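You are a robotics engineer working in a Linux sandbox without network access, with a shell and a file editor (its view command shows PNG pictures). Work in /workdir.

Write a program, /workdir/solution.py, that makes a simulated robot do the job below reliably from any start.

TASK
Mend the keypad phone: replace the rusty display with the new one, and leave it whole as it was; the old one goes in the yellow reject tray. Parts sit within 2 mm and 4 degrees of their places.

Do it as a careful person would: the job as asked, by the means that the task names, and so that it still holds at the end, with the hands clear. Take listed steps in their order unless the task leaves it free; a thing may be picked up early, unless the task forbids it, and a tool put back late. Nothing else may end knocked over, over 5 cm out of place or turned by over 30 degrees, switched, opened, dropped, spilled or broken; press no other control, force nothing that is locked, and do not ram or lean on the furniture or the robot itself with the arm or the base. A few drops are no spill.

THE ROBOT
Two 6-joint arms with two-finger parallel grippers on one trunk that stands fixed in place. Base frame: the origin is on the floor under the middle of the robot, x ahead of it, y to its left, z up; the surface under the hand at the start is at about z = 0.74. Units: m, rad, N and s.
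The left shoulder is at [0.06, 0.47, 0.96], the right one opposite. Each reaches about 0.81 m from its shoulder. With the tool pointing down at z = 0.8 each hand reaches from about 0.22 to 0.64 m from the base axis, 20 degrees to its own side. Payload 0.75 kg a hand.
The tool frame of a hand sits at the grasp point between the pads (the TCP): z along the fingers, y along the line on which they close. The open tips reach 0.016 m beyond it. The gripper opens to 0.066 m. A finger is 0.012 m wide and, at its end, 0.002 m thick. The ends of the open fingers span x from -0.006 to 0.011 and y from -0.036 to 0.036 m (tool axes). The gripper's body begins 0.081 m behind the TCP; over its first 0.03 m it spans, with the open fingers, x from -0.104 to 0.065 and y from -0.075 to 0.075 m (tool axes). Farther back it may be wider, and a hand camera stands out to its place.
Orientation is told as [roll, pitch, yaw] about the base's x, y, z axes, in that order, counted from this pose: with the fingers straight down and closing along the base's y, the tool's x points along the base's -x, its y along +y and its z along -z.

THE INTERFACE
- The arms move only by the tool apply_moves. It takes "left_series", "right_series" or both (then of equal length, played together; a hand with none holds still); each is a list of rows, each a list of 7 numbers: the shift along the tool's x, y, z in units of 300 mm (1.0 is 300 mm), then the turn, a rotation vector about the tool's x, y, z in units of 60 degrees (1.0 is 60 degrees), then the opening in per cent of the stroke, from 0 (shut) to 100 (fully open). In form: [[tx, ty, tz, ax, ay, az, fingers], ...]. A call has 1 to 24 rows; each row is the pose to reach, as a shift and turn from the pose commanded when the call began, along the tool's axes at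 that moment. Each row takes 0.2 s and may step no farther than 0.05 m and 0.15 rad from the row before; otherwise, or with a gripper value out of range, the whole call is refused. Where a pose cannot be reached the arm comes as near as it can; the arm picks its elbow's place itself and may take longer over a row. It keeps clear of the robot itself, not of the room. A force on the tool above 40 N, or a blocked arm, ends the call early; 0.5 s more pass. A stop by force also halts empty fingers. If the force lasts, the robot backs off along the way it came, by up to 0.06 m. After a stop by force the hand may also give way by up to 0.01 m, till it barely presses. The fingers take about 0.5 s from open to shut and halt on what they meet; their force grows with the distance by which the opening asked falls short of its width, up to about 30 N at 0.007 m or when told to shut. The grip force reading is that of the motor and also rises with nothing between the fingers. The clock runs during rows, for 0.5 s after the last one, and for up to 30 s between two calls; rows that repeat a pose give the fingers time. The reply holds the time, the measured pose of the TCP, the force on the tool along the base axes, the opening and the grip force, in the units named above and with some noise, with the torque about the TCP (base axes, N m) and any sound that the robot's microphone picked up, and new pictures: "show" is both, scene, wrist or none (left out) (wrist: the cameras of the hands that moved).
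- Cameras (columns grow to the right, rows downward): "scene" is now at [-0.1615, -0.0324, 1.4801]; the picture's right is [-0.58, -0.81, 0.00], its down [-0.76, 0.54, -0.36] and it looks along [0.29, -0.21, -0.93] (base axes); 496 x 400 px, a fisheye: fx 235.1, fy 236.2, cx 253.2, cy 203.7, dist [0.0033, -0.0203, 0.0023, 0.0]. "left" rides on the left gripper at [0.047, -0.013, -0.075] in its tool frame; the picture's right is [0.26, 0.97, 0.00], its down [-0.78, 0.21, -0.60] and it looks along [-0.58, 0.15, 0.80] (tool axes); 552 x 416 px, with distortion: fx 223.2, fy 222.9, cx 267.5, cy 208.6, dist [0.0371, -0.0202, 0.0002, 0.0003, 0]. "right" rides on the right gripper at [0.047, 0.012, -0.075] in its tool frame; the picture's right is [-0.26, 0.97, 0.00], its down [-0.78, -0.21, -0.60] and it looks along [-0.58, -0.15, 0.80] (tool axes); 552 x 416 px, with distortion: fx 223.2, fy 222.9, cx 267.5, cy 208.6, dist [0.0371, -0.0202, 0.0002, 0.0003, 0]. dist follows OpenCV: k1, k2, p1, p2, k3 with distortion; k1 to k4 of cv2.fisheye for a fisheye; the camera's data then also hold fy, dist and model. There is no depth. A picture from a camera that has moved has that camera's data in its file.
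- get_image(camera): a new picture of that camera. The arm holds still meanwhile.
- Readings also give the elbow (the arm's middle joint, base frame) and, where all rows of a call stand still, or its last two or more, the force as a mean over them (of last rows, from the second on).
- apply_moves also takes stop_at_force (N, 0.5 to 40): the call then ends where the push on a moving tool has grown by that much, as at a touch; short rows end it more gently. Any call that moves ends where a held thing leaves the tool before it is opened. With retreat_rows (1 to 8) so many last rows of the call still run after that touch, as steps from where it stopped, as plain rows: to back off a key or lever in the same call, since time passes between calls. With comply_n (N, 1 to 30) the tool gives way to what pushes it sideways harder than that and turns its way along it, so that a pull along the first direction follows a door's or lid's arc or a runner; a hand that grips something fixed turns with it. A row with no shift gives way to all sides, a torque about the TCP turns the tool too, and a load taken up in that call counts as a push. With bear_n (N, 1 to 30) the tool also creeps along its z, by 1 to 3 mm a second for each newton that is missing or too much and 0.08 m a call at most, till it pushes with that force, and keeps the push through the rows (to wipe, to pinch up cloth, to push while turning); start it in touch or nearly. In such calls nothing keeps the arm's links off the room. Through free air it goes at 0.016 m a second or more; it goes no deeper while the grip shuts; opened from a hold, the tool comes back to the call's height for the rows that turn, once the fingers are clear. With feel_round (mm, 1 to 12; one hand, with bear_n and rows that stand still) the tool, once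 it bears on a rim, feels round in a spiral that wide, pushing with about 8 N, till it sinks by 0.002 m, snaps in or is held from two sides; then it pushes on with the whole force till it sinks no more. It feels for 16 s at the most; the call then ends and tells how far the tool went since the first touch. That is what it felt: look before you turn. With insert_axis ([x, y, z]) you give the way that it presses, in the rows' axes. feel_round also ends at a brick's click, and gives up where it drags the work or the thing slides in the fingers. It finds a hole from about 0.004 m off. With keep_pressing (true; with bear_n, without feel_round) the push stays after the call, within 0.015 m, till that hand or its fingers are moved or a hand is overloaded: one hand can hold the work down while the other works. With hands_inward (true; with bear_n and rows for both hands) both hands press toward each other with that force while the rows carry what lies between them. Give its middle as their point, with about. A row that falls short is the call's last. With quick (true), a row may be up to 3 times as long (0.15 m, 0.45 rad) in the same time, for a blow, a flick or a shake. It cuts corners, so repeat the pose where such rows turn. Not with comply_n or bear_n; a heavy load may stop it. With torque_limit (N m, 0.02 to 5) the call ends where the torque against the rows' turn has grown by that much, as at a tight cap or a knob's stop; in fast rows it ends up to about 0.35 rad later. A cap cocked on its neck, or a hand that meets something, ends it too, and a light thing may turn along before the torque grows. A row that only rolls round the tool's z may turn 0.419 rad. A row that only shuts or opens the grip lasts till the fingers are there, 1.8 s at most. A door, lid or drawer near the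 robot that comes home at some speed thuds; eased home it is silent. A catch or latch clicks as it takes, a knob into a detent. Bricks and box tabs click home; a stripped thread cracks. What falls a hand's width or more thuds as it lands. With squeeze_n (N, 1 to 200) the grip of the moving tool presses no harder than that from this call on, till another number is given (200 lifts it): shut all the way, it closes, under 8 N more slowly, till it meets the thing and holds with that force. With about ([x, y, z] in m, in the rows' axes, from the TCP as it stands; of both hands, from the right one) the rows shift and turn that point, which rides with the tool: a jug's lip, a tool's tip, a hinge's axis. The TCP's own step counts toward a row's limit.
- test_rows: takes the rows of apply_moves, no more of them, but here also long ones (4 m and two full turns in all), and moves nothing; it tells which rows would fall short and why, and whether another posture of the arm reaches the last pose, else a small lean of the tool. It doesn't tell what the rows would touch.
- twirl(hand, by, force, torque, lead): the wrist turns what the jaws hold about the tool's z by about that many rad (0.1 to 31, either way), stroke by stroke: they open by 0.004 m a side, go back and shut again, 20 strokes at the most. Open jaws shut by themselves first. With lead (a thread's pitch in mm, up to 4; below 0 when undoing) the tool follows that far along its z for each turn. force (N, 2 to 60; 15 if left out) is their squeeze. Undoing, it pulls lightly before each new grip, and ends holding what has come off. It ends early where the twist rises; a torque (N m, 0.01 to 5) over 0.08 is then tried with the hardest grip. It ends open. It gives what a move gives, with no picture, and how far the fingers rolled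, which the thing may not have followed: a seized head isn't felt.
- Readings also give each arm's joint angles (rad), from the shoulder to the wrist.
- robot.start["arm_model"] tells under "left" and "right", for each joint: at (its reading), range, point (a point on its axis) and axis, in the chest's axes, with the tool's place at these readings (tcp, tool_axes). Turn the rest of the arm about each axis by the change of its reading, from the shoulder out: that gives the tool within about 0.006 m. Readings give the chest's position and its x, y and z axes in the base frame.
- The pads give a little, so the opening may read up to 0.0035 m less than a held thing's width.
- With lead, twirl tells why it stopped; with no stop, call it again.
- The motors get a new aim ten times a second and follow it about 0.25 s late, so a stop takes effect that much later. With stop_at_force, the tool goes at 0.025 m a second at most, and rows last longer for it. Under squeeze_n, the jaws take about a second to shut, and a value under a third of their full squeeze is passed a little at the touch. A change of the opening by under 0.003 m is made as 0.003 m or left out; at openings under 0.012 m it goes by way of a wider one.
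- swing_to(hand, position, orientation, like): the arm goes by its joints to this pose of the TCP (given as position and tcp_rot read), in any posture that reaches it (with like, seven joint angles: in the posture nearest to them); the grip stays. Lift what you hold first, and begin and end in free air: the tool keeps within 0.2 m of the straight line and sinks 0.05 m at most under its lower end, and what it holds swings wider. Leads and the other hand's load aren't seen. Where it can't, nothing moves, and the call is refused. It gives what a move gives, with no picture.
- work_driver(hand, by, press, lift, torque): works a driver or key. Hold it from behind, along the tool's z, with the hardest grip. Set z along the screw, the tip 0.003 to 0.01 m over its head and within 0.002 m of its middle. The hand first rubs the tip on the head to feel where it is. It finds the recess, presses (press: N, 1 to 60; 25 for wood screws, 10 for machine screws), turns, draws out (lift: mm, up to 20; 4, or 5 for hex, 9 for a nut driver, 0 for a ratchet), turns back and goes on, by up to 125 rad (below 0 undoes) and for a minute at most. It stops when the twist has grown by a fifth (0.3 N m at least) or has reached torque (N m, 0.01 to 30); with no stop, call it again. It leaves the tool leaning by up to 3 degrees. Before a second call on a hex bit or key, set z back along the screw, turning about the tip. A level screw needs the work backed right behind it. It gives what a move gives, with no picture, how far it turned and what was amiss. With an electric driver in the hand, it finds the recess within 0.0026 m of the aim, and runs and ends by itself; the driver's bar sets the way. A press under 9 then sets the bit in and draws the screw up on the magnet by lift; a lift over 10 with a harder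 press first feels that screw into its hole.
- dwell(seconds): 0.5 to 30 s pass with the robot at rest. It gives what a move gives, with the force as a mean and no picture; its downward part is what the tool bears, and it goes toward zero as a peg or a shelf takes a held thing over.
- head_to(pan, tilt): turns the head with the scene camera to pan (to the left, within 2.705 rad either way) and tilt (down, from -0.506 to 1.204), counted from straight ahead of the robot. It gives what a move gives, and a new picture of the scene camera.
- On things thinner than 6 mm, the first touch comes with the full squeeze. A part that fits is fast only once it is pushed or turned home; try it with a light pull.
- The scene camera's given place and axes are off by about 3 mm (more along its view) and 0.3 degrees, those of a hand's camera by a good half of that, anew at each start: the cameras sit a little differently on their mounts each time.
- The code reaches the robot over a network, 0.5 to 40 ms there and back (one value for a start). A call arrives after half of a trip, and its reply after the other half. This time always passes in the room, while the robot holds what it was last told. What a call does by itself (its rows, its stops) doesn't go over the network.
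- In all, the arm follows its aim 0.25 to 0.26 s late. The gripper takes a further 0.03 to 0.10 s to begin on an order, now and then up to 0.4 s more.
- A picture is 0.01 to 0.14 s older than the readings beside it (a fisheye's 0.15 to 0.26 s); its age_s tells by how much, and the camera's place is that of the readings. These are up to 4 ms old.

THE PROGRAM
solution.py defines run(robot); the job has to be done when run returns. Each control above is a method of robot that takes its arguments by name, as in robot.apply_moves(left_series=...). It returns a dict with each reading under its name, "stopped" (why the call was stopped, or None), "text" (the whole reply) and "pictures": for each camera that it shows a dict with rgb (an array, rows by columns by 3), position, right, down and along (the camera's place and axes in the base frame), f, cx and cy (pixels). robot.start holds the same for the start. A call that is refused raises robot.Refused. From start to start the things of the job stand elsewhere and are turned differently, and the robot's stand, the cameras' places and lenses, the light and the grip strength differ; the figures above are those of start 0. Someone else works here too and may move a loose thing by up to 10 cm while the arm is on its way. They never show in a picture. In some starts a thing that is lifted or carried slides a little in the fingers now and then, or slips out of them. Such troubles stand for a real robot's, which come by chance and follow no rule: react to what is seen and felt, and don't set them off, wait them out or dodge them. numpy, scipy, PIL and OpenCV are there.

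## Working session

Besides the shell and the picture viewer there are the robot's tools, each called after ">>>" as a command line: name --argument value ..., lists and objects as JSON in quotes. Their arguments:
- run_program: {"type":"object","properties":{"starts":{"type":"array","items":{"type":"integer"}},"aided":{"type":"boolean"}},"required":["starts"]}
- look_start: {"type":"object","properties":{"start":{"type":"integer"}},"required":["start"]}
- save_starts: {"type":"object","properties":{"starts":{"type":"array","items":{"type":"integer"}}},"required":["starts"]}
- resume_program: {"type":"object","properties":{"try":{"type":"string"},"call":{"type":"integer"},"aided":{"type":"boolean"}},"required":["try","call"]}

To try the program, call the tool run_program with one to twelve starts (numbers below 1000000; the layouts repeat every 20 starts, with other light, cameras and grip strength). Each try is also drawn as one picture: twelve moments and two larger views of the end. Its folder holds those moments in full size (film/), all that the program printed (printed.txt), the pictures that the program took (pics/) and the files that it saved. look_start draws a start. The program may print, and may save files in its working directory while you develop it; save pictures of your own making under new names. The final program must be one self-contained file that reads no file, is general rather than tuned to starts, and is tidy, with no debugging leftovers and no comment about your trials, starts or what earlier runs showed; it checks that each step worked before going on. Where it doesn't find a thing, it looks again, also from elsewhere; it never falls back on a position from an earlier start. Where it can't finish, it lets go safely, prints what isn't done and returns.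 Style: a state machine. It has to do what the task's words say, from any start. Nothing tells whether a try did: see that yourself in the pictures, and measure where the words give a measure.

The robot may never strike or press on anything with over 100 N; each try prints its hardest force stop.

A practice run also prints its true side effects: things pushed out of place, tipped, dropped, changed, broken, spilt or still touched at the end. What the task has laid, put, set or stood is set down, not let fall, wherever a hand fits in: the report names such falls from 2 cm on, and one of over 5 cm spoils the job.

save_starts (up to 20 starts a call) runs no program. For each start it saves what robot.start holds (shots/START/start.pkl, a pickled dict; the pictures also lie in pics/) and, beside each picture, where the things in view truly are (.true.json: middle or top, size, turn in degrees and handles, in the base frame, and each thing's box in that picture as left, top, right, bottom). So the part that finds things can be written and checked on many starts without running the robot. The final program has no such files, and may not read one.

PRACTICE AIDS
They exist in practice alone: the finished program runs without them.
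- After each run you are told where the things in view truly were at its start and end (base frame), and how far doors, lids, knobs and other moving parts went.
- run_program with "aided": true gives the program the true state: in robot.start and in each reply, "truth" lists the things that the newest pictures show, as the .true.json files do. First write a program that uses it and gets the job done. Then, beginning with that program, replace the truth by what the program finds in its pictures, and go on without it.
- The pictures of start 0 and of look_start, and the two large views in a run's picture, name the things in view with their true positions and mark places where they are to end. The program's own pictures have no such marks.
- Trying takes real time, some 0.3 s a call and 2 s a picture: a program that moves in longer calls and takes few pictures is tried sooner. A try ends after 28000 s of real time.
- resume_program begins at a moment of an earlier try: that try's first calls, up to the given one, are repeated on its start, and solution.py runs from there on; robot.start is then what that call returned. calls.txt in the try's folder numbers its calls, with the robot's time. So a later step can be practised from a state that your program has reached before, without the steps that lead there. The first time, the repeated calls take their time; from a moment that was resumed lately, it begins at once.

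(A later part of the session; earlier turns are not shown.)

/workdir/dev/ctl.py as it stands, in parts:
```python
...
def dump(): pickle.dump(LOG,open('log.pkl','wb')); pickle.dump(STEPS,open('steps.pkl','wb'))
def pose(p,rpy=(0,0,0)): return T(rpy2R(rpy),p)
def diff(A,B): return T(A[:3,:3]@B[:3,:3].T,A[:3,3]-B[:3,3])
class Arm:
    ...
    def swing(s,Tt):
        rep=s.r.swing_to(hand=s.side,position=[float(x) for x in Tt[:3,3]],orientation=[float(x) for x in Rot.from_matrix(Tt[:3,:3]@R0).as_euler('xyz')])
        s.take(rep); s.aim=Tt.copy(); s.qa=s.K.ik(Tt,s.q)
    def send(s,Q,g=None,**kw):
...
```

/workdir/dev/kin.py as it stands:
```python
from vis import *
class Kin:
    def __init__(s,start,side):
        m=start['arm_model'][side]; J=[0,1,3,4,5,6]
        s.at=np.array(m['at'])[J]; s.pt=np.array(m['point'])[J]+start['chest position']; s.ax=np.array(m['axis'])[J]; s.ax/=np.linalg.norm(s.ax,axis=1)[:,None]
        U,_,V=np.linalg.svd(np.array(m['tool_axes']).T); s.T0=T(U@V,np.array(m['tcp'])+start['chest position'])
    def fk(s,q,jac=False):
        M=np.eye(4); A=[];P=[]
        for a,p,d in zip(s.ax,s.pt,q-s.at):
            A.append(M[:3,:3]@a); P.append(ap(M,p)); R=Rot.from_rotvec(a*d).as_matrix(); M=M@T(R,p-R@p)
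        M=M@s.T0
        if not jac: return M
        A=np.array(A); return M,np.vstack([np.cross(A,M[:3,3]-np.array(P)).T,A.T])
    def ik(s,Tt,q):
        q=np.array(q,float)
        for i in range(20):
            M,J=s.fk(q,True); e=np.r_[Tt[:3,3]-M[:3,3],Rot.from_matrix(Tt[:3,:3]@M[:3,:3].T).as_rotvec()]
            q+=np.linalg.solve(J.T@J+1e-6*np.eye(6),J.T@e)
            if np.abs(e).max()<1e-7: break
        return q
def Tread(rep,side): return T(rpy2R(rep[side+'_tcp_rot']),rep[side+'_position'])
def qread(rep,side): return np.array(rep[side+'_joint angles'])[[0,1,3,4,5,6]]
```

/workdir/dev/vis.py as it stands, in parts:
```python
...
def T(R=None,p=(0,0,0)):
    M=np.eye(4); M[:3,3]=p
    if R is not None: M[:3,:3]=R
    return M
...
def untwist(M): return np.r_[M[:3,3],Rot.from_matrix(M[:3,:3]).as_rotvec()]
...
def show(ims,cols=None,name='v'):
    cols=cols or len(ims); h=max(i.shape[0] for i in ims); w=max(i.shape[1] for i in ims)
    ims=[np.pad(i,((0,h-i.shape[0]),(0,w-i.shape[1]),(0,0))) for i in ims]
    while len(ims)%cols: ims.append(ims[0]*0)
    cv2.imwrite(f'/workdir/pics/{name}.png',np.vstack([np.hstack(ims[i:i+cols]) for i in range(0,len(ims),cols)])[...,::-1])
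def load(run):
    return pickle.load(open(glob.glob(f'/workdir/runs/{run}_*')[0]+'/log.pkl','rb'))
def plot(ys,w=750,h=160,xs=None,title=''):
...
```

```bash
cd /workdir; python3 -c "
import sys; sys.path.insert(0,'dev')
from kin import *
g=lambda r,i: load(r)[i][2]['pictures']['right']['rgb']
show([g('008',3),g('009',9),g('009',24),g('010',3),g('010',17),g('010',16)],3)
"
```

```text
(no output)
```

View /workdir/pics/v.png

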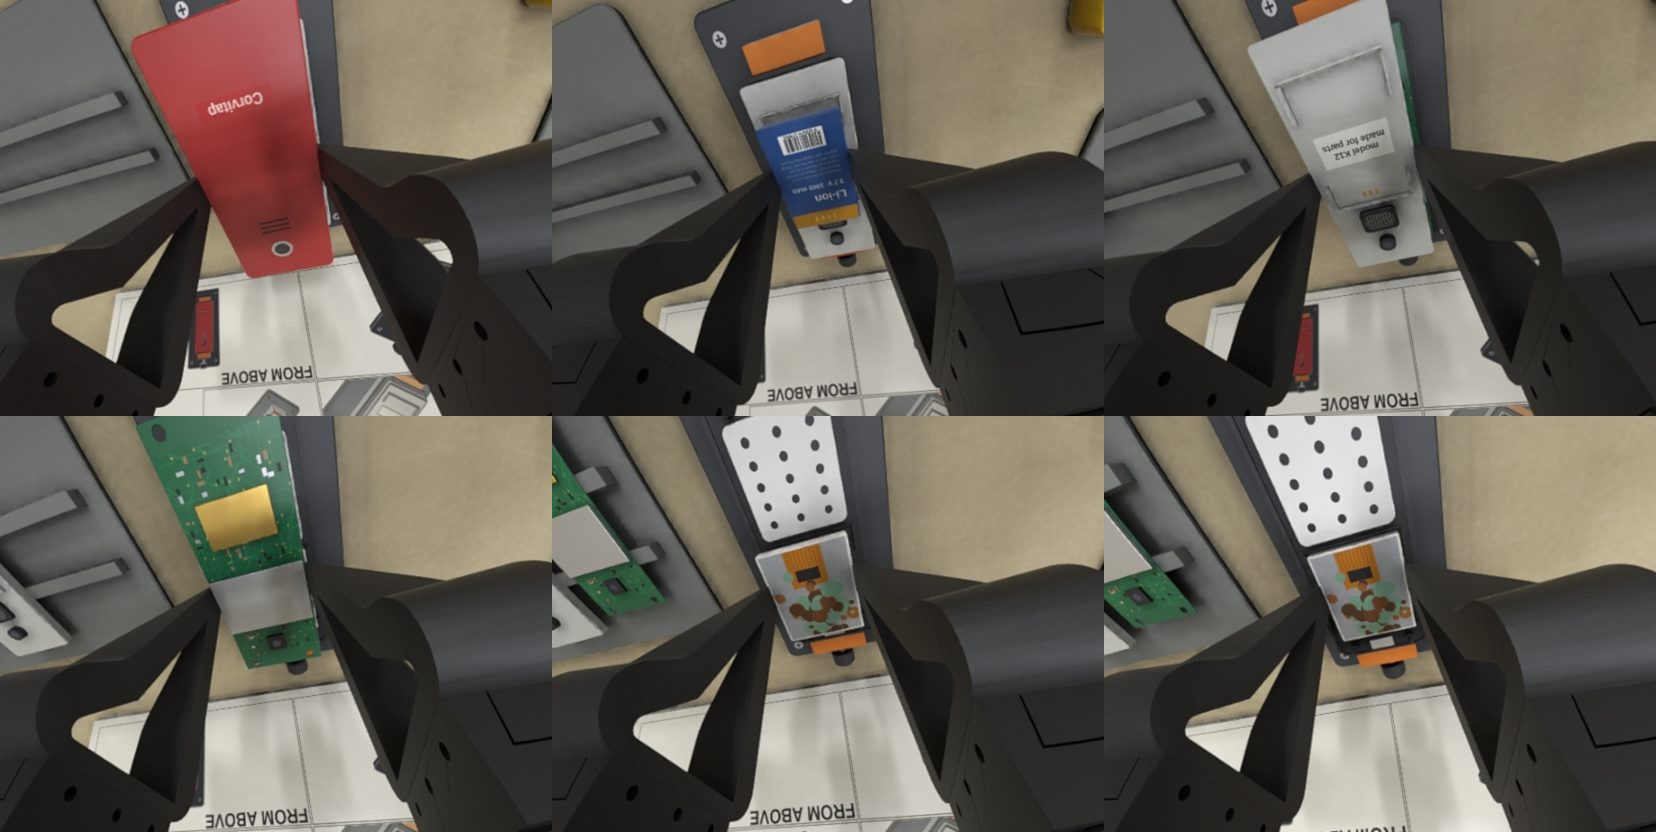

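```bash
cd /workdir; df -h . /tmp | cat; ls runs/010_start10; head -c 900 runs/010_start10/calls.txt; tail -n 4 runs/010_start10/calls.txt; ls runs/010_start10/pics | head; cat runs/010_start10/pics/$(ls runs/010_start10/pics | grep json | tail -n 1) | head -c 600; du -sh runs/*; python3 -c "
import pickle,numpy as np
for s in range(0,20,3):
    d=pickle.load(open(f'shots/{s}/start.pkl','rb')); p=d['pictures']
    print(s,d['chest position'],d['chest axes'][0],d['head pan, tilt'],p['scene']['position'],p['scene']['rgb'].shape,p['scene']['f'],p['scene']['dist'],p['right']['rgb'].shape,p['right']['f'],p['right']['dist'],d['right_position'],d['left_position'])
print(d.keys()); print(d['arm_model']['right'])
"
```

```text
Filesystem      Size  Used Avail Use% Mounted on
/dev/vda        252G  1.8G   80G   3% /
/dev/vda        252G  1.8G   80G   3% /
calls.txt
film
film.png
log.pkl
pics
printed.txt
solution.py
steps.pkl
1 1.5 s swing_to
2 2.6 s swing_to
3 3.8 s apply_moves
4 4.6 s apply_moves
5 5.4 s apply_moves
6 6.1 s apply_moves
7 6.9 s apply_moves
8 7.6 s apply_moves
9 8.3 s apply_moves
10 9.1 s apply_moves
11 9.8 s apply_moves
12 10.6 s apply_moves
13 10.6 s get_image
14 11.9 s apply_moves
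15 12.7 s apply_moves
16 13.4 s apply_moves
17 14.1 s apply_moves
18 14.9 s apply_moves
19 15.6 s apply_moves
20 15.6 s get_image
21 16.8 s apply_moves
22 16.8 s get_image
23 17.5 s apply_moves
24 18.3 s apply_moves
25 19.0 s apply_moves
26 19.8 s apply_moves
27 20.6 s apply_moves
28 21.3 s apply_moves
29 22.0 s apply_moves
30 22.8 s apply_moves
31 23.5 s apply_moves
32 23.5 s get_image
33 24.5 s apply_moves
34 24.5 s get_image
35 27.4 s apply_moves
36 27.5 s get_image
37 28.6 s apply_moves
38 29.3 s apply_moves
39 30.1 s apply_moves
40 30.8 s apply_moves
41 31.5 s apply_moves
42 32.3 s apply_moves
43 33.0 s appl278 232.7 s apply_moves
279 232.7 s get_image
280 236.8 s apply_moves
281 236.8 s get_image
215_right.json
215_right.png
222_right.json
222_right.png
224_right.json
224_right.png
231_right.json
231_right.png
233_right.json
233_right.png
{"position": [0.3376, -0.0933, 0.9365], "right": [0.2428, 0.9697, -0.0244], "down": [0.7787, -0.1798, 0.601], "along": [0.5785, -0.1649, -0.7988], "f": 223.2, "cx": 267.5, "cy": 208.6, "fy": 222.9, "dist": [0.0371, -0.0202, 0.0002, 0.0003, 0], "model": "radial", "age_s": 0.117}964K	runs/002_start1
4.5M	runs/003_start0
19M	runs/004_start0
18M	runs/005_start6
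12M	runs/006_start10
27M	runs/007_start10
17M	runs/008_start10
36M	runs/009_start10
30M	runs/010_start10
4.4M	runs/011_start3
0 [0.0003, -0.0002, 0.9602] [1.0, -0.0002, 0.0] [-0.62, 1.201] [-0.1615 -0.0324  1.4801] (400, 496, 3) 235.1 [ 0.0033 -0.0203  0.0023  0.    ] (416, 552, 3) 223.2 [ 0.0371 -0.0202  0.0002  0.0003  0.    ] [0.3725, -0.1857, 0.9884] [0.3427, 0.0826, 0.9987]
3 [-0.0, -0.0, 0.9598] [1.0, -0.0002, 0.0] [-0.063, 0.951] [-0.1345 -0.0045  1.4963] (400, 496, 3) 235.1 [ 0.0033 -0.0203  0.0023  0.    ] (416, 552, 3) 223.2 [ 0.0371 -0.0202  0.0002  0.0003  0.    ] [0.3546, -0.2193, 1.0021] [0.3495, 0.041, 0.9801]
6 [-0.0002, 0.0002, 0.9601] [1.0, -0.0002, 0.0] [-0.422, 1.185] [-0.155  -0.0234  1.481 ] (400, 496, 3) 235.1 [ 0.0033 -0.0203  0.0023  0.    ] (416, 552, 3) 223.2 [ 0.0371 -0.0202  0.0002  0.0003  0.    ] [0.3457, -0.2343, 1.0867] [0.2729, 0.0948, 1.0613]
9 [-0.0, -0.0, 0.9599] [1.0, 0.0, 0.0] [-0.07, 1.108] [-0.1446 -0.0045  1.4857] (400, 496, 3) 235.1 [ 0.0033 -0.0203  0.0023  0.    ] (416, 552, 3) 223.2 [ 0.0371 -0.0202  0.0002  0.0003  0.    ] [0.4605, -0.3836, 1.0025] [0.3498, 0.0404, 0.9898]
12 [0.0001, -0.0, 0.9602] [1.0, -0.0002, 0.0] [0.578, 0.974] [-0.1473  0.039   1.4946] (400, 496, 3) 235.1 [ 0.0033 -0.0203  0.0023  0.    ] (416, 552, 3) 223.2 [ 0.0371 -0.0202  0.0002  0.0003  0.    ] [0.3578, -0.2158, 1.0365] [0.3454, 0.0699, 1.0093]
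15 [-0.0001, -0.0002, 0.96] [1.0, -0.0002, 0.0] [-0.365, 1.201] [-0.1548 -0.0199  1.4802] (400, 496, 3) 235.1 [ 0.0033 -0.0203  0.0023  0.    ] (416, 552, 3) 223.2 [ 0.0371 -0.0202  0.0002  0.0003  0.    ] [0.3495, -0.2279, 0.9874] [0.2786, 0.0758, 1.0478]
18 [-0.0001, 0.0, 0.9601] [1.0, -0.0002, 0.0] [0.621, 0.995] [-0.1501  0.0408  1.4931] (400, 496, 3) 235.1 [ 0.0033 -0.0203  0.0023  0.    ] (416, 552, 3) 223.2 [ 0.0371 -0.0202  0.0002  0.0003  0.    ] [0.3373, -0.246, 1.0749] [0.3341, 0.1131, 1.0455]
dict_keys(['stopped', 'text', 'clock', 'left_position', 'left_tcp_rot', 'left_force', 'left_wrist_torque', 'left_width', 'left_finger_force', 'left_joint angles', 'left_elbow', 'right_position', 'right_tcp_rot', 'right_force', 'right_wrist_torque', 'right_width', 'right_finger_force', 'right_joint angles', 'right_elbow', 'chest position', 'chest axes', 'head pan, tilt', 'pictures', 'arm_model'])
{'at': [0.67823, 0.00087, 0.0, 1.52105, 0.00262, 1.63485, 0.67614], 'range': [[-3.05433, 3.05433], [-1.81514, 1.22173], [0.0, 0.0], [0.03491, 3.10669], [-3.05433, 3.05433], [-1.8326, 2.19911], [-3.05433, 3.05433]], 'point': [[0.06, -0.47, -0.0481], [0.06, -0.47, 0.0], [0.06, -0.47, 0.0], [0.1066, -0.4325, 0.2999], [0.2621, -0.3071, 0.3097], [0.3399, -0.2444, 0.3146], [0.3385, -0.2452, 0.2099]], 'axis': [[0.0, 0.0, 1.0], [-0.6275, 0.7786, 0.0], [0.0, 0.0, 0.0], [-0.6275, 0.7786, 0.0], [0.7777, 0.6267, 0.0488], [-0.6276, 0.7785, 0.0025], [-0.0134, -0.0076, -0.9999]], 'slides': [False, False, False, False, False, False, False], 'tcp': [0.3373, -0.246, 0.1149], 'tool_axes': [[-0.9999, -0.0015, 0.0126], [-0.0016, 1.0, -0.0075], [-0.0126, -0.0076, -0.9999]]}
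```

```bash
cd /workdir; python3 -c "
import sys; sys.path.insert(0,'dev')
from kin import *
g=lambda r,i,s='right': load(r)[i][2]['pictures'][s]['rgb']
show([g('006',6),g('006',7,'left'),g('008',7),g('010',8),g('010',22),g('010',23)],3)
"
```

```text
(no output)
```

View /workdir/pics/v.png

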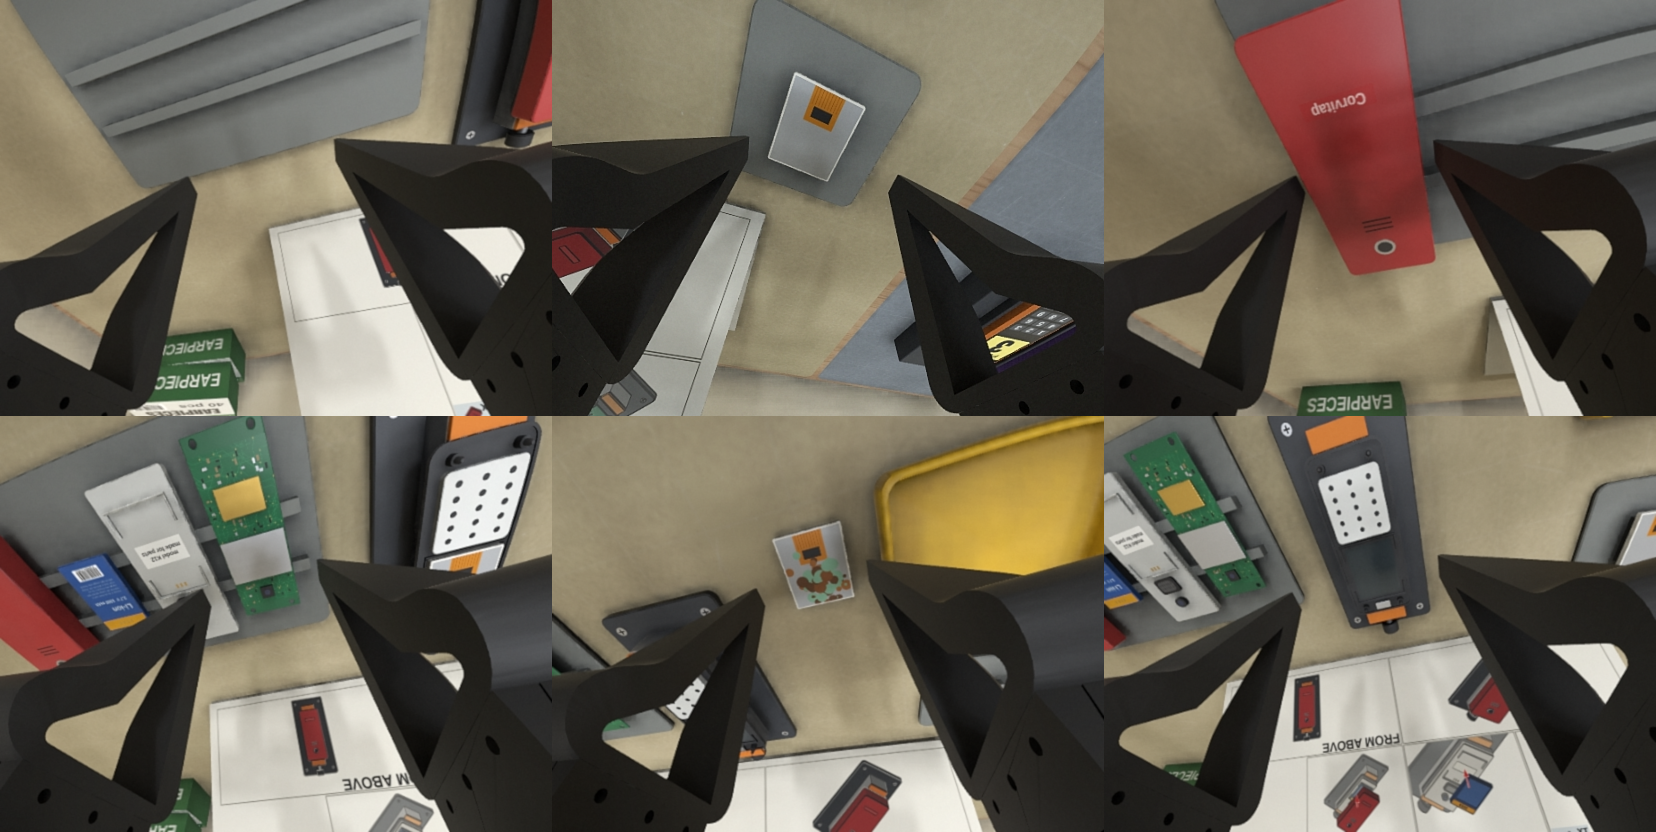

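```bash
cd /workdir; ls -la pics/v.png
```

```text
-rw-r--r-- 1 agent agent 1665989 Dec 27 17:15 pics/v.png
```

```bash
cd /workdir; cat > /tmp/a.py <<'E'
import sys; sys.path.insert(0,'dev')
from kin import *
S=pickle.load(open('runs/011_start3/steps.pkl','rb')); st=pickle.load(open('shots/3/start.pkl','rb')); K=Kin(st,'right')
A=np.array([s[3][-1] for s in S]); Q=np.array([s[4] for s in S]); QR=np.array([s[5] for s in S]); W=np.array([np.r_[s[6],s[7]] for s in S])
tau=np.array([K.fk(q,True)[1].T@w for q,w in zip(Q,W)])
b=(Q-QR).mean(0); print('bias',b*1000)
ims=[]
for j in range(6):
    o=QR[:,j]+b[j]-A[:,j]; p=np.polyfit(o,tau[:,j],1); print(j,'K',p,'res',np.std(tau[:,j]-np.polyval(p,o)))
    ims.append(plot([(QR[:,j]+b[j]-A[0,j])*1000,(A[:,j]-A[0,j]+o.mean())*1000],w=800,h=230,title=f'j{j}'))
show(ims,2)
E
python3 /tmp/a.py
```

```text
bias [-0.2407 -0.4253 -0.1007  0.0992  0.4258 -0.0459]
0 K [13.765   0.0007] res 0.21149395278462613
1 K [31.7648 -0.5055] res 0.30294125804166827
2 K [28.4715 -0.2445] res 0.4310856069540523
3 K [8.2314 0.0147] res 0.08677280411155272
4 K [ 9.345  -0.0989] res 0.2512635849548963
5 K [1.4115 0.0011] res 0.022179830873707382
```

View /workdir/pics/v.png

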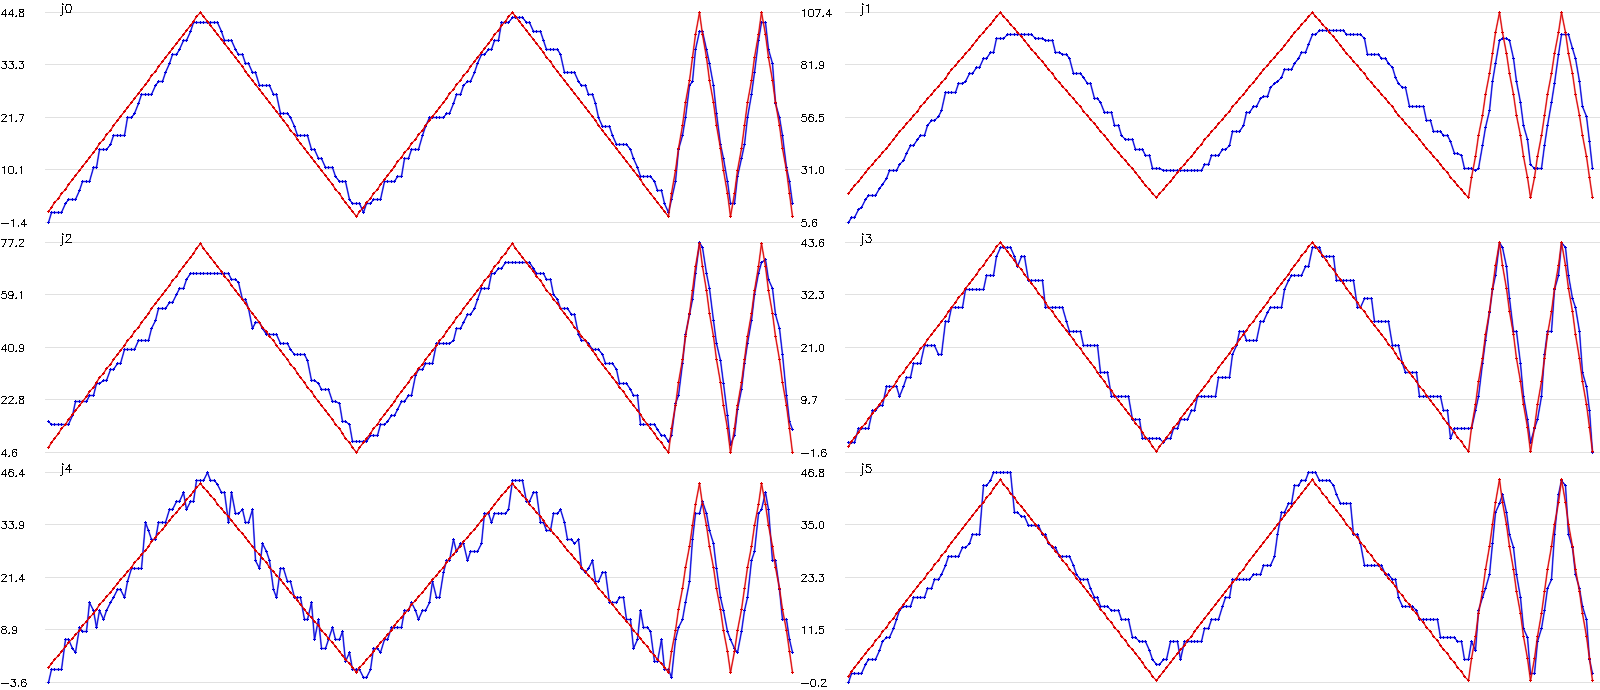

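```bash
cd /workdir; cat > solution.py <<'E'
import sys; sys.path.insert(0,'/workdir/dev')
from ctl import *
def run(robot):
  try:
    R=Arm(robot,'right'); L=Arm(robot,'left')
    L.swing(pose([0.3,0.3,1.0])); R.swing(pose([0.385,-0.11,0.88]))
    for i in range(20): R.send([R.qa])
    for j,k in ((4,.7),(3,.7),(0,.7),(1,2),(2,1.5)):
        for d in [1]*24+[-1]*24:
            R.send([R.qa+d*np.eye(6)[j]*k*0.001])
    for d in [1]*24+[-1]*24:
        R.send([R.qa+d*np.eye(6)[4]*.7*0.001]*5)
  finally: dump()
E
```

```text
(no output)
```

>>> run_program --starts '[3]' --aided true

```text
start 3: the program ran to its end; ended at 267 s after 310 calls; force stops 0; side effects: none; picture: runs/012_start3/film.png
truly, at the start (base frame, m): new display middle [0.445, 0.033, 0.757], turned -121.0 degrees; front shell middle [0.385, -0.16, 0.771], turned -90.0 degrees; battery cover middle [0.385, -0.16, 0.778], turned -90.0 degrees; rejects top [0.305, 0.03, 0.744], turned -87.0 degrees; yellow reject tray middle [0.305, 0.03, 0.751], turned -87.0 degrees; parts board middle [0.445, 0.033, 0.747], turned -120.0 degrees; parts board middle [0.355, -0.36, 0.747], turned -90.0 degrees; leaflet middle [0.66, -0.118, 0.873], turned -83.0 degrees; yellow small plug middle [0.431, 0.304, 0.744], turned -90.0 degrees; orange keypad phone middle [0.546, 0.278, 0.772], turned -90.0 degrees; yellow lead middle [0.289, 0.325, 0.742]; yellow wide plug middle [0.431, 0.346, 0.744], turned -90.0 degrees; purple phone middle [0.567, 0.366, 0.772], turned -90.0 degrees
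truly, at the end (base frame, m): new display middle [0.445, 0.033, 0.757], turned -121.0 degrees; front shell middle [0.385, -0.16, 0.771], turned -90.0 degrees; battery cover middle [0.385, -0.16, 0.778], turned -90.0 degrees; rejects top [0.305, 0.03, 0.744], turned -87.0 degrees; yellow reject tray middle [0.305, 0.03, 0.751], turned -87.0 degrees; parts board middle [0.445, 0.033, 0.747], turned -120.0 degrees; yellow lead middle [0.289, 0.325, 0.742]; leaflet middle [0.66, -0.118, 0.873], turned -83.0 degrees; parts board middle [0.355, -0.36, 0.747], turned -90.0 degrees; yellow small plug middle [0.431, 0.304, 0.744], turned -90.0 degrees; yellow wide plug middle [0.431, 0.346, 0.744], turned -90.0 degrees; brown pin plug middle [0.435, 0.422, 0.744], turned -90.0 degrees; orange keypad phone middle [0.546, 0.278, 0.772], turned -90.0 degrees; purple phone middle [0.567, 0.366, 0.772], turned -90.0 degrees; green phone middle [0.564, 0.454, 0.772], turned -90.0 degrees
```

```bash
cd /workdir; cat > /tmp/a.py <<'E'
import sys; sys.path.insert(0,'dev')
from kin import *
S=pickle.load(open('runs/012_start3/steps.pkl','rb')); st=pickle.load(open('shots/3/start.pkl','rb')); K=Kin(st,'right')
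A=np.array([s[3][-1] for s in S]); Q=np.array([s[4] for s in S]); QR=np.array([s[5] for s in S]); W=np.array([np.r_[s[6],s[7]] for s in S])
tau=np.array([K.fk(q,True)[1].T@w for q,w in zip(Q,W)])
ims=[]
for j in range(6):
    ims.append(plot([(QR[:,j]-A[0,j])*1000,(A[:,j]-A[0,j])*1000,(Q[:,j]-A[0,j])*1000],w=800,h=230,title=f'j{j}'))
show(ims,2)
print((QR[20:68,4]*1000).round()); print((QR[116:164,0]*1000).round())
E
python3 /tmp/a.py
```

```text
[1204. 1204. 1204. 1204. 1210. 1210. 1210. 1211. 1211. 1211. 1211. 1211. 1211. 1216. 1216. 1216. 1216. 1216. 1216. 1216. 1220. 1220. 1222. 1222. 1222. 1222. 1222. 1222. 1222. 1222. 1222. 1222. 1222.
 1216. 1216. 1216. 1216. 1216. 1216. 1216. 1216. 1216. 1216. 1213. 1213. 1213. 1213. 1213.]
[836. 836. 836. 836. 836. 838. 838. 840. 840. 841. 841. 843. 843. 843. 843. 845. 846. 846. 846. 846. 850. 850. 850. 853. 853. 853. 853. 853. 853. 853. 853. 853. 853. 853. 852. 852. 848. 848. 848.
 848. 848. 845. 845. 843. 843. 843. 840. 840.]
```

View /workdir/pics/v.png

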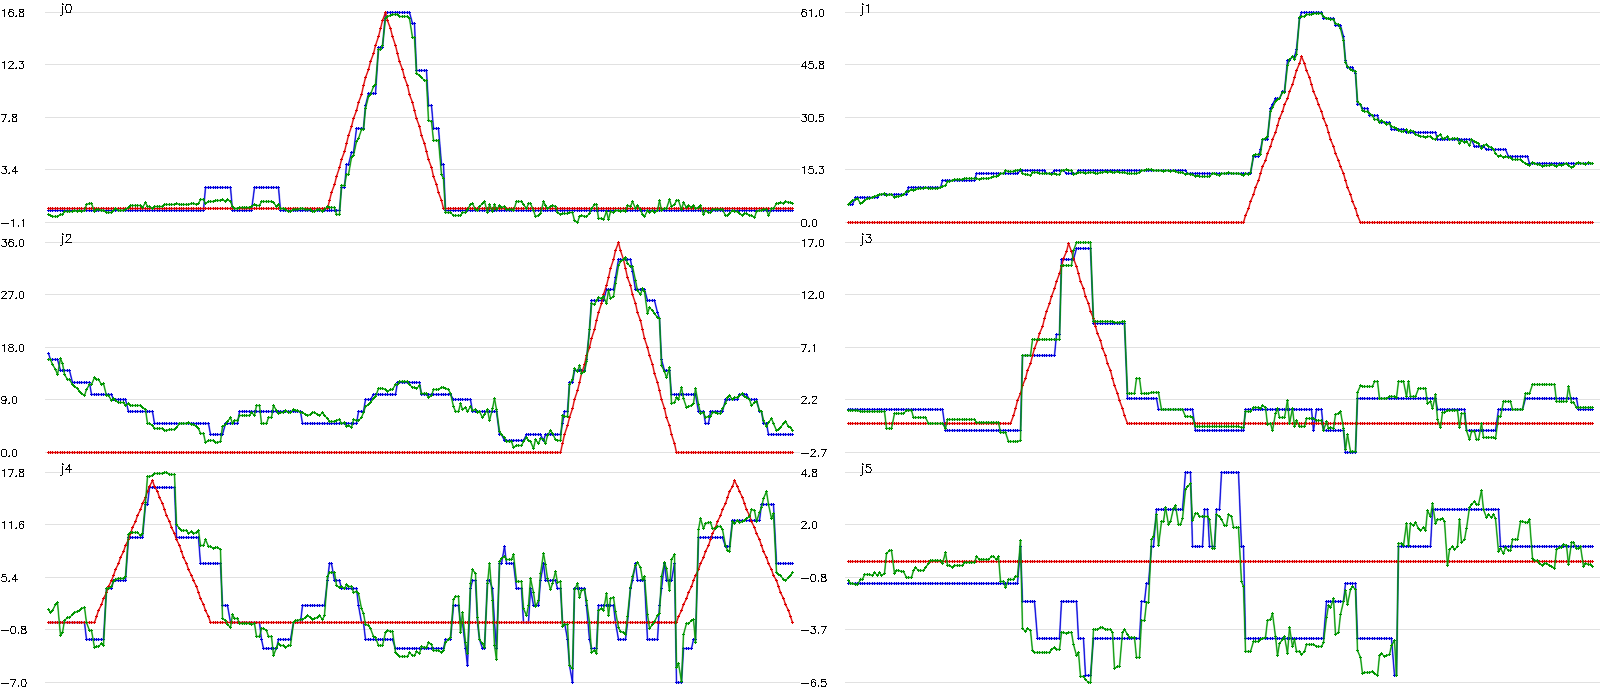

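```bash
cd /workdir; cat >> /tmp/a.py <<'E'
ims=[]
for j,sl in ((4,slice(20,68)),(4,slice(260,308)),(3,slice(68,116)),(0,slice(116,164)),(4,slice(164,260)),(1,slice(164,212)),(2,slice(212,260)),(5,slice(60,170))):
    ims.append(plot([(Q[sl,j]-A[0,j])*1000,(A[sl,j]-A[0,j])*1000,(tau[sl,j]-tau[sl,j].mean())*-[20,20,20,40,40,100][j]],w=800,h=200,title=f'j{j} {sl}'))
show(ims,2)
E
python3 /tmp/a.py >/dev/null
```

```text
(no output)
```

View /workdir/pics/v.png

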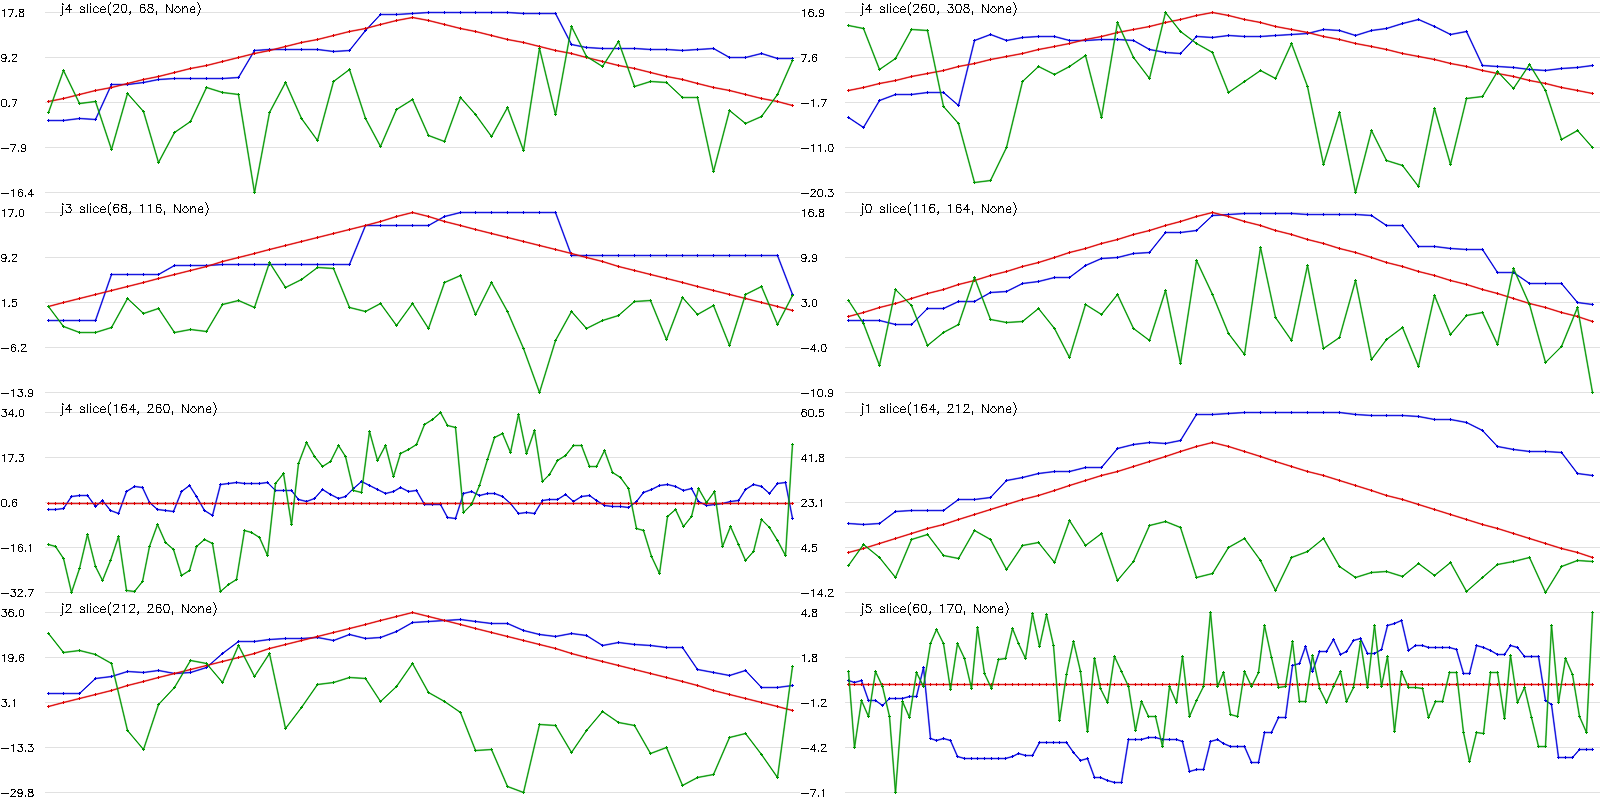

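```bash
cd /workdir; cat > solution.py <<'E'
import sys; sys.path.insert(0,'/workdir/dev')
from ctl import *
def run(robot):
  try:
    R=Arm(robot,'right'); L=Arm(robot,'left')
    L.swing(pose([0.3,0.3,1.0])); R.swing(pose([0.385,-0.11,0.86]))
    q0=R.qa.copy(); up=R.K.ik(pose([0.385,-0.11,0.87]),q0)-q0; print(up*1000)
    def rep(name,f,n=14):
        X=[];Q=[]
        for i in range(n):
            tgt=f(i); X.append(untwist(diff(R.T,R.K.fk(tgt)))*1000); Q.append((R.q-tgt)*1000)
        print(name,'mean',np.mean(X,0).round(1),'sd',np.std(X[1:],0).round(2),'qmean',np.mean(Q,0).round(1),'qsd',np.std(Q[1:],0).round(1))
    band=np.sign(up)*np.array([0,30,16,0,8,0])*.001
    for h in (1,.4):
      for n in (1,3,8):
        def f(i):
            t=q0+up*0.03*i
            R.send([t+up*h+band]); R.send([t+up*h*(1-k/n) for k in range(1,n+1)]); return t
        rep(f'vert {h} {n}',f)
    for j in (4,3,0):
      for b,n in ((20,1),(20,4),(10,1),(10,4)):
        def f(i):
            e=np.eye(6)[j]*.001; t=q0+e*.7*i
            R.send([t-e*b]*2+[t-e*b*(1-k/n) for k in range(1,n+1)]); return t
        rep(f'j{j} {b} {n}',f)
    for j in (4,3):
        def f(i):
            e=np.eye(6)[j]*.001; t=q0+e*.7*i
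            R.send([t+e*a for a in (12,-10,8,-7,6,-5,4,-3,2,0)]); return t
        rep(f'dither j{j}',f)
    def f(i):
        e=np.array([5,18,10,6,6,6])*.001; t=q0+np.array([1,1,1,-1,1,1])*.0007*i
        R.send([t+e*a for a in (1.3,-1.2,1.1,-1,.9,-.8,.7,-.6,.4,0)]); return t
    rep('dither all',f)
  finally: dump()
E
```

```text
(no output)
```

>>> run_program --starts '[3]' --aided true

```text
start 3: the program ran to its end; ended at 525 s after 380 calls; force stops 0; side effects: none; picture: runs/013_start3/film.png
truly, at the start (base frame, m): new display middle [0.445, 0.033, 0.757], turned -121.0 degrees; front shell middle [0.385, -0.16, 0.771], turned -90.0 degrees; battery cover middle [0.385, -0.16, 0.778], turned -90.0 degrees; rejects top [0.305, 0.03, 0.744], turned -87.0 degrees; yellow reject tray middle [0.305, 0.03, 0.751], turned -87.0 degrees; parts board middle [0.445, 0.033, 0.747], turned -120.0 degrees; parts board middle [0.355, -0.36, 0.747], turned -90.0 degrees; leaflet middle [0.66, -0.118, 0.873], turned -83.0 degrees; yellow small plug middle [0.431, 0.304, 0.744], turned -90.0 degrees; orange keypad phone middle [0.546, 0.278, 0.772], turned -90.0 degrees; yellow lead middle [0.289, 0.325, 0.742]; yellow wide plug middle [0.431, 0.346, 0.744], turned -90.0 degrees; purple phone middle [0.567, 0.366, 0.772], turned -90.0 degrees
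truly, at the end (base frame, m): new display middle [0.445, 0.033, 0.757], turned -121.0 degrees; front shell middle [0.385, -0.16, 0.771], turned -90.0 degrees; battery cover middle [0.385, -0.16, 0.778], turned -90.0 degrees; rejects top [0.305, 0.03, 0.744], turned -87.0 degrees; yellow reject tray middle [0.305, 0.03, 0.751], turned -87.0 degrees; parts board middle [0.445, 0.033, 0.747], turned -120.0 degrees; yellow lead middle [0.289, 0.325, 0.742]; parts board middle [0.355, -0.36, 0.747], turned -90.0 degrees; leaflet middle [0.66, -0.118, 0.873], turned -83.0 degrees; yellow small plug middle [0.431, 0.304, 0.744], turned -90.0 degrees; yellow wide plug middle [0.431, 0.346, 0.744], turned -90.0 degrees; brown pin plug middle [0.435, 0.422, 0.744], turned -90.0 degrees; orange keypad phone middle [0.546, 0.278, 0.772], turned -90.0 degrees; purple phone middle [0.567, 0.366, 0.772], turned -90.0 degrees; green phone middle [0.564, 0.454, 0.772], turned -90.0 degrees
.8 0.8] qsd [0.4 1.6 3.7 0.9 2.9 1. ]
vert 0.4 8 mean [-1.6 -1.2 -2.7 -4.8  4.5  0.7] sd [0.28 0.32 0.52 1.25 1.33 0.91] qmean [ 0.7  1.6  6.9  0.1 -2.  -0. ] qsd [0.5 1.2 2.  0.8 2.2 1.3]
j4 20 1 mean [-2.  -1.7 -6.9 -9.1  8.9  2.1] sd [0.49 0.59 0.63 2.98 2.37 0.39] qmean [ 0.4  9.7  8.   0.6 -5.  -1.9] qsd [0.3 1.2 0.7 1.2 3.7 0.9]
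j4 20 4 mean [ -2.6  -2.2  -8.5 -11.   12.    2. ] sd [0.51 0.39 0.42 1.72 2.28 1.22] qmean [ 0.3 11.8 10.2  1.7 -5.8 -2.4] qsd [0.4 0.5 1.4 1.2 2.5 1.4]
j4 10 1 mean [ -3.3  -2.7  -8.8 -13.4  15.4   1.5] sd [0.39 0.43 0.13 1.67 1.58 0.76] qmean [ 0.3 12.4 10.4  2.7 -2.5 -2.3] qsd [0.3 0.6 1.1 0.4 2.2 0.9]
j4 10 4 mean [ -3.4  -2.8  -9.  -14.7  16.6   1. ] sd [0.36 0.36 0.18 1.73 1.67 2.29] qmean [ 0.3 13.2  9.6  2.7 -0.9 -1.8] qsd [0.3 0.6 0.9 0.7 2.5 2.5]
j3 20 1 mean [ -2.9  -3.5  -8.7 -19.2  15.    0.9] sd [0.52 0.43 0.26 1.87 2.16 1.9 ] qmean [ 0.4 13.4  8.2 -1.9  2.6  0.3] qsd [0.3 0.5 1.7 2.3 2.4 1.7]
j3 20 4 mean [ -2.6  -3.   -8.6 -19.1  14.3  -0.4] sd [0.65 0.47 0.13 2.1  3.17 1.42] qmean [ 0.9 15.   5.2 -2.4  3.6  2.2] qsd [0.4 0.5 0.9 3.1 2.8 2. ]
j3 10 1 mean [ -3.   -3.2  -8.8 -20.4  15.1  -1.5] sd [0.19 0.31 0.09 1.8  1.3  1.1 ] qmean [ 1.2 15.1  5.7 -2.6  4.5  3.8] qsd [0.3 0.4 1.  2.1 1.5 0.9]
j3 10 4 mean [ -2.9  -3.   -8.5 -22.   15.9  -0.6] sd [0.31 0.18 0.09 1.61 1.59 2.5 ] qmean [ 1.5 16.3  2.5 -3.2  8.2  3.5] qsd [0.3 0.6 1.2 2.1 1.8 2. ]
j0 20 1 mean [ -3.9  -2.6  -9.5 -19.6  20.2  -5.6] sd [0.83 0.47 0.41 1.87 1.41 1.29] qmean [ 1.7 17.2  4.5  2.3  6.5  6.3] qsd [1.6 0.8 2.3 1.4 1.1 2.2]
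j0 20 4 mean [ -4.2  -3.6  -9.8 -22.7  21.2  -9. ] sd [0.28 0.34 0.07 0.99 0.68 2.09] qmean [ 1.2 16.6  6.9  0.9  7.6  9.8] qsd [1.  0.5 0.9 0.8 1.1 2.1]
j0 10 1 mean [ -4.7  -3.8  -9.6 -23.6  21.6  -9. ] sd [0.35 0.34 0.13 0.85 1.16 1.41] qmean [ 1.7 15.2  8.4  0.6  8.4 10.5] qsd [1.1 0.4 0.4 0.9 1.2 1.5]
j0 10 4 mean [ -5.1  -4.1  -9.7 -23.4  20.8  -8.2] sd [0.57 0.33 0.14 0.9  0.99 1.94] qmean [ 2.2 13.7 11.6  0.1  5.9 10.4] qsd [1.3 0.7 1.7 1.3 1.1 2.8]
dither j4 mean [ -6.5  -3.6  -9.9 -21.6  22.   -4.6] sd [0.22 0.24 0.28 1.18 1.01 0.26] qmean [ 4.1 11.7 15.9  2.3  3.1  7.8] qsd [0.4 0.5 1.  0.9 1.6 0.8]
dither j3 mean [ -6.5  -3.7  -9.2 -20.5  22.1  -4.9] sd [0.23 0.25 0.2  1.25 1.32 1.69] qmean [ 3.8 10.1 16.3  3.2  3.6  7.4] qsd [0.3 0.6 1.  1.3 1.5 1.4]
dither all mean [ -6.7  -4.4 -11.2 -25.2  25.2  -5.5] sd [0.6  0.79 0.72 2.32 2.72 1.81] qmean [ 3.4 15.  15.4  2.5  5.2  7.9] qsd [1.4 1.4 1.7 1.5 2.5 2. ]
```

```bash
cd /workdir; head -n 8 runs/013_start3/printed.txt; cat > /tmp/a.py <<'E'
import sys; sys.path.insert(0,'dev')
from kin import *
S=pickle.load(open('runs/013_start3/steps.pkl','rb')); st=pickle.load(open('shots/3/start.pkl','rb')); K=Kin(st,'right')
A=np.array([s[3][-1] for s in S]); Q=np.array([s[4] for s in S]); QR=np.array([s[5] for s in S])
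show([plot([(QR[:,j]-A[:,j])*1000,(Q[:,j]-A[:,j])*1000],w=800,h=220,title=f'j{j}') for j in range(6)],2)
E
python3 /tmp/a.py
```

```text
[  0.     -13.6979 -12.17    -0.0082  25.8679   0.0178]
vert 1 1 mean [-1.1 -0.9 -2.2 -4.4  4.4  1.9] sd [0.53 0.75 0.44 0.86 0.74 1.44] qmean [ 0.4  2.6  3.3  0.4  0.2 -1.7] qsd [0.9 2.8 4.9 0.3 2.8 1.4]
vert 1 3 mean [-1.  -0.5 -1.7 -3.9  3.6  1.2] sd [0.38 0.45 0.67 0.82 1.   0.89] qmean [ 0.9  2.4  1.9  0.1  1.  -0.4] qsd [0.3 1.3 3.8 1.  2.9 0.7]
vert 1 8 mean [-1.2 -0.9 -1.  -4.6  4.   2.8] sd [0.21 0.32 0.34 2.06 1.96 0.87] qmean [ 0.6  0.7  2.5 -0.1  2.9 -2.1] qsd [0.3 2.  3.9 0.9 4.5 1.1]
vert 0.4 1 mean [-0.9 -0.4 -0.5 -4.   3.9  2.4] sd [0.4  0.44 0.79 0.73 0.8  1.69] qmean [ 0.8  1.2 -0.2  0.2  4.5 -1.7] qsd [0.4 2.2 3.  0.6 2.  1.9]
vert 0.4 3 mean [-1.2 -0.8 -1.9 -4.8  4.6 -0.3] sd [0.36 0.45 0.65 0.89 0.84 0.53] qmean [0.6 2.5 2.3 0.3 1.8 0.8] qsd [0.4 1.6 3.7 0.9 2.9 1. ]
vert 0.4 8 mean [-1.6 -1.2 -2.7 -4.8  4.5  0.7] sd [0.28 0.32 0.52 1.25 1.33 0.91] qmean [ 0.7  1.6  6.9  0.1 -2.  -0. ] qsd [0.5 1.2 2.  0.8 2.2 1.3]
j4 20 1 mean [-2.  -1.7 -6.9 -9.1  8.9  2.1] sd [0.49 0.59 0.63 2.98 2.37 0.39] qmean [ 0.4  9.7  8.   0.6 -5.  -1.9] qsd [0.3 1.2 0.7 1.2 3.7 0.9]
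```

View /workdir/pics/v.png

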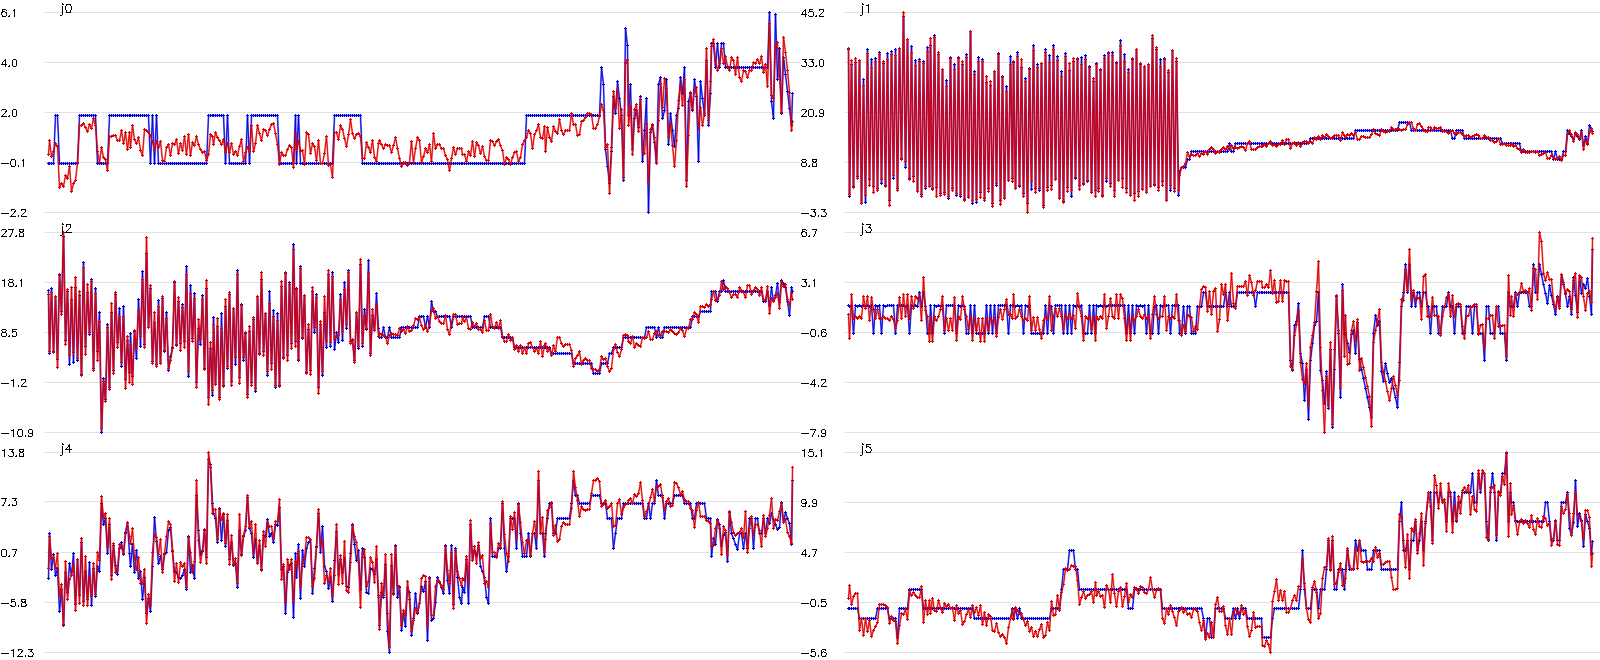

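```bash
cd /workdir; cat > solution.py <<'E'
import sys; sys.path.insert(0,'/workdir/dev')
from ctl import *
def run(robot):
  out={}
  try:
    R=Arm(robot,'right'); L=Arm(robot,'left')
    L.swing(pose([0.3,0.3,1.0])); P=pose([0.385,-0.11,0.86])
    R.swing(P); q0=R.qa.copy(); up=R.K.ik(pose([0.385,-0.11,0.87]),q0)-q0; rad=R.K.ik(pose([0.385+.00067,-0.11+.00074,0.86]),q0)-q0
    band=np.sign(up)*np.array([0,30,16,0,8,0])*.001
    def rep(name,f,n):
        R.swing(P); out[name]=[]
        for i in range(n):
            f(i); out[name].append((np.r_[untwist(diff(R.T,P)),R.q-q0]*1000))
    rep('j5',lambda i:R.send([q0+np.eye(6)[5]*.0007*i]),50)
    def f(i): R.swing(pose([0.385,-0.11,0.89])); R.swing(P@T(p=[-.000067*i,.000074*i,0]))
    rep('swing',f,40)
    rep('same',lambda i:R.send([q0+up+band]*2+[q0+up*(1-k/3) for k in (1,2,3)]),30)
    rep('creep',lambda i:R.send([q0+up+band+rad*.1*i]*2+[q0+up*(1-k/3)+rad*.1*i for k in (1,2,3)]),40)
    rep('rad',lambda i:R.send([q0+rad*.2*i]),50)
    rep('rad1',lambda i:R.send([q0+rad*1.*i]),30)
  finally: pickle.dump(out,open('out.pkl','wb'))
E
cat > /tmp/a.py <<'E'
import sys; sys.path.insert(0,'dev')
from kin import *
o=pickle.load(open(glob.glob('runs/014*')[0]+'/out.pkl','rb')); ims=[]
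for k,v in o.items():
    v=np.array(v); r=v[:,0]*.67+v[:,1]*.74; t=-v[:,0]*.74+v[:,1]*.67
    ims+=[plot([r,t,v[:,2]],w=520,h=170,title=k+' rad tan z'),plot([-v[:,3]*.74+v[:,4]*.67,v[:,3]*.67+v[:,4]*.74,v[:,5]],w=520,h=170,title='pitch roll yaw'),plot([v[:,7],v[:,8],v[:,10]],w=520,h=170,title='j1 j2 j4')]
show(ims,3)
E
```

```text
(no output)
```

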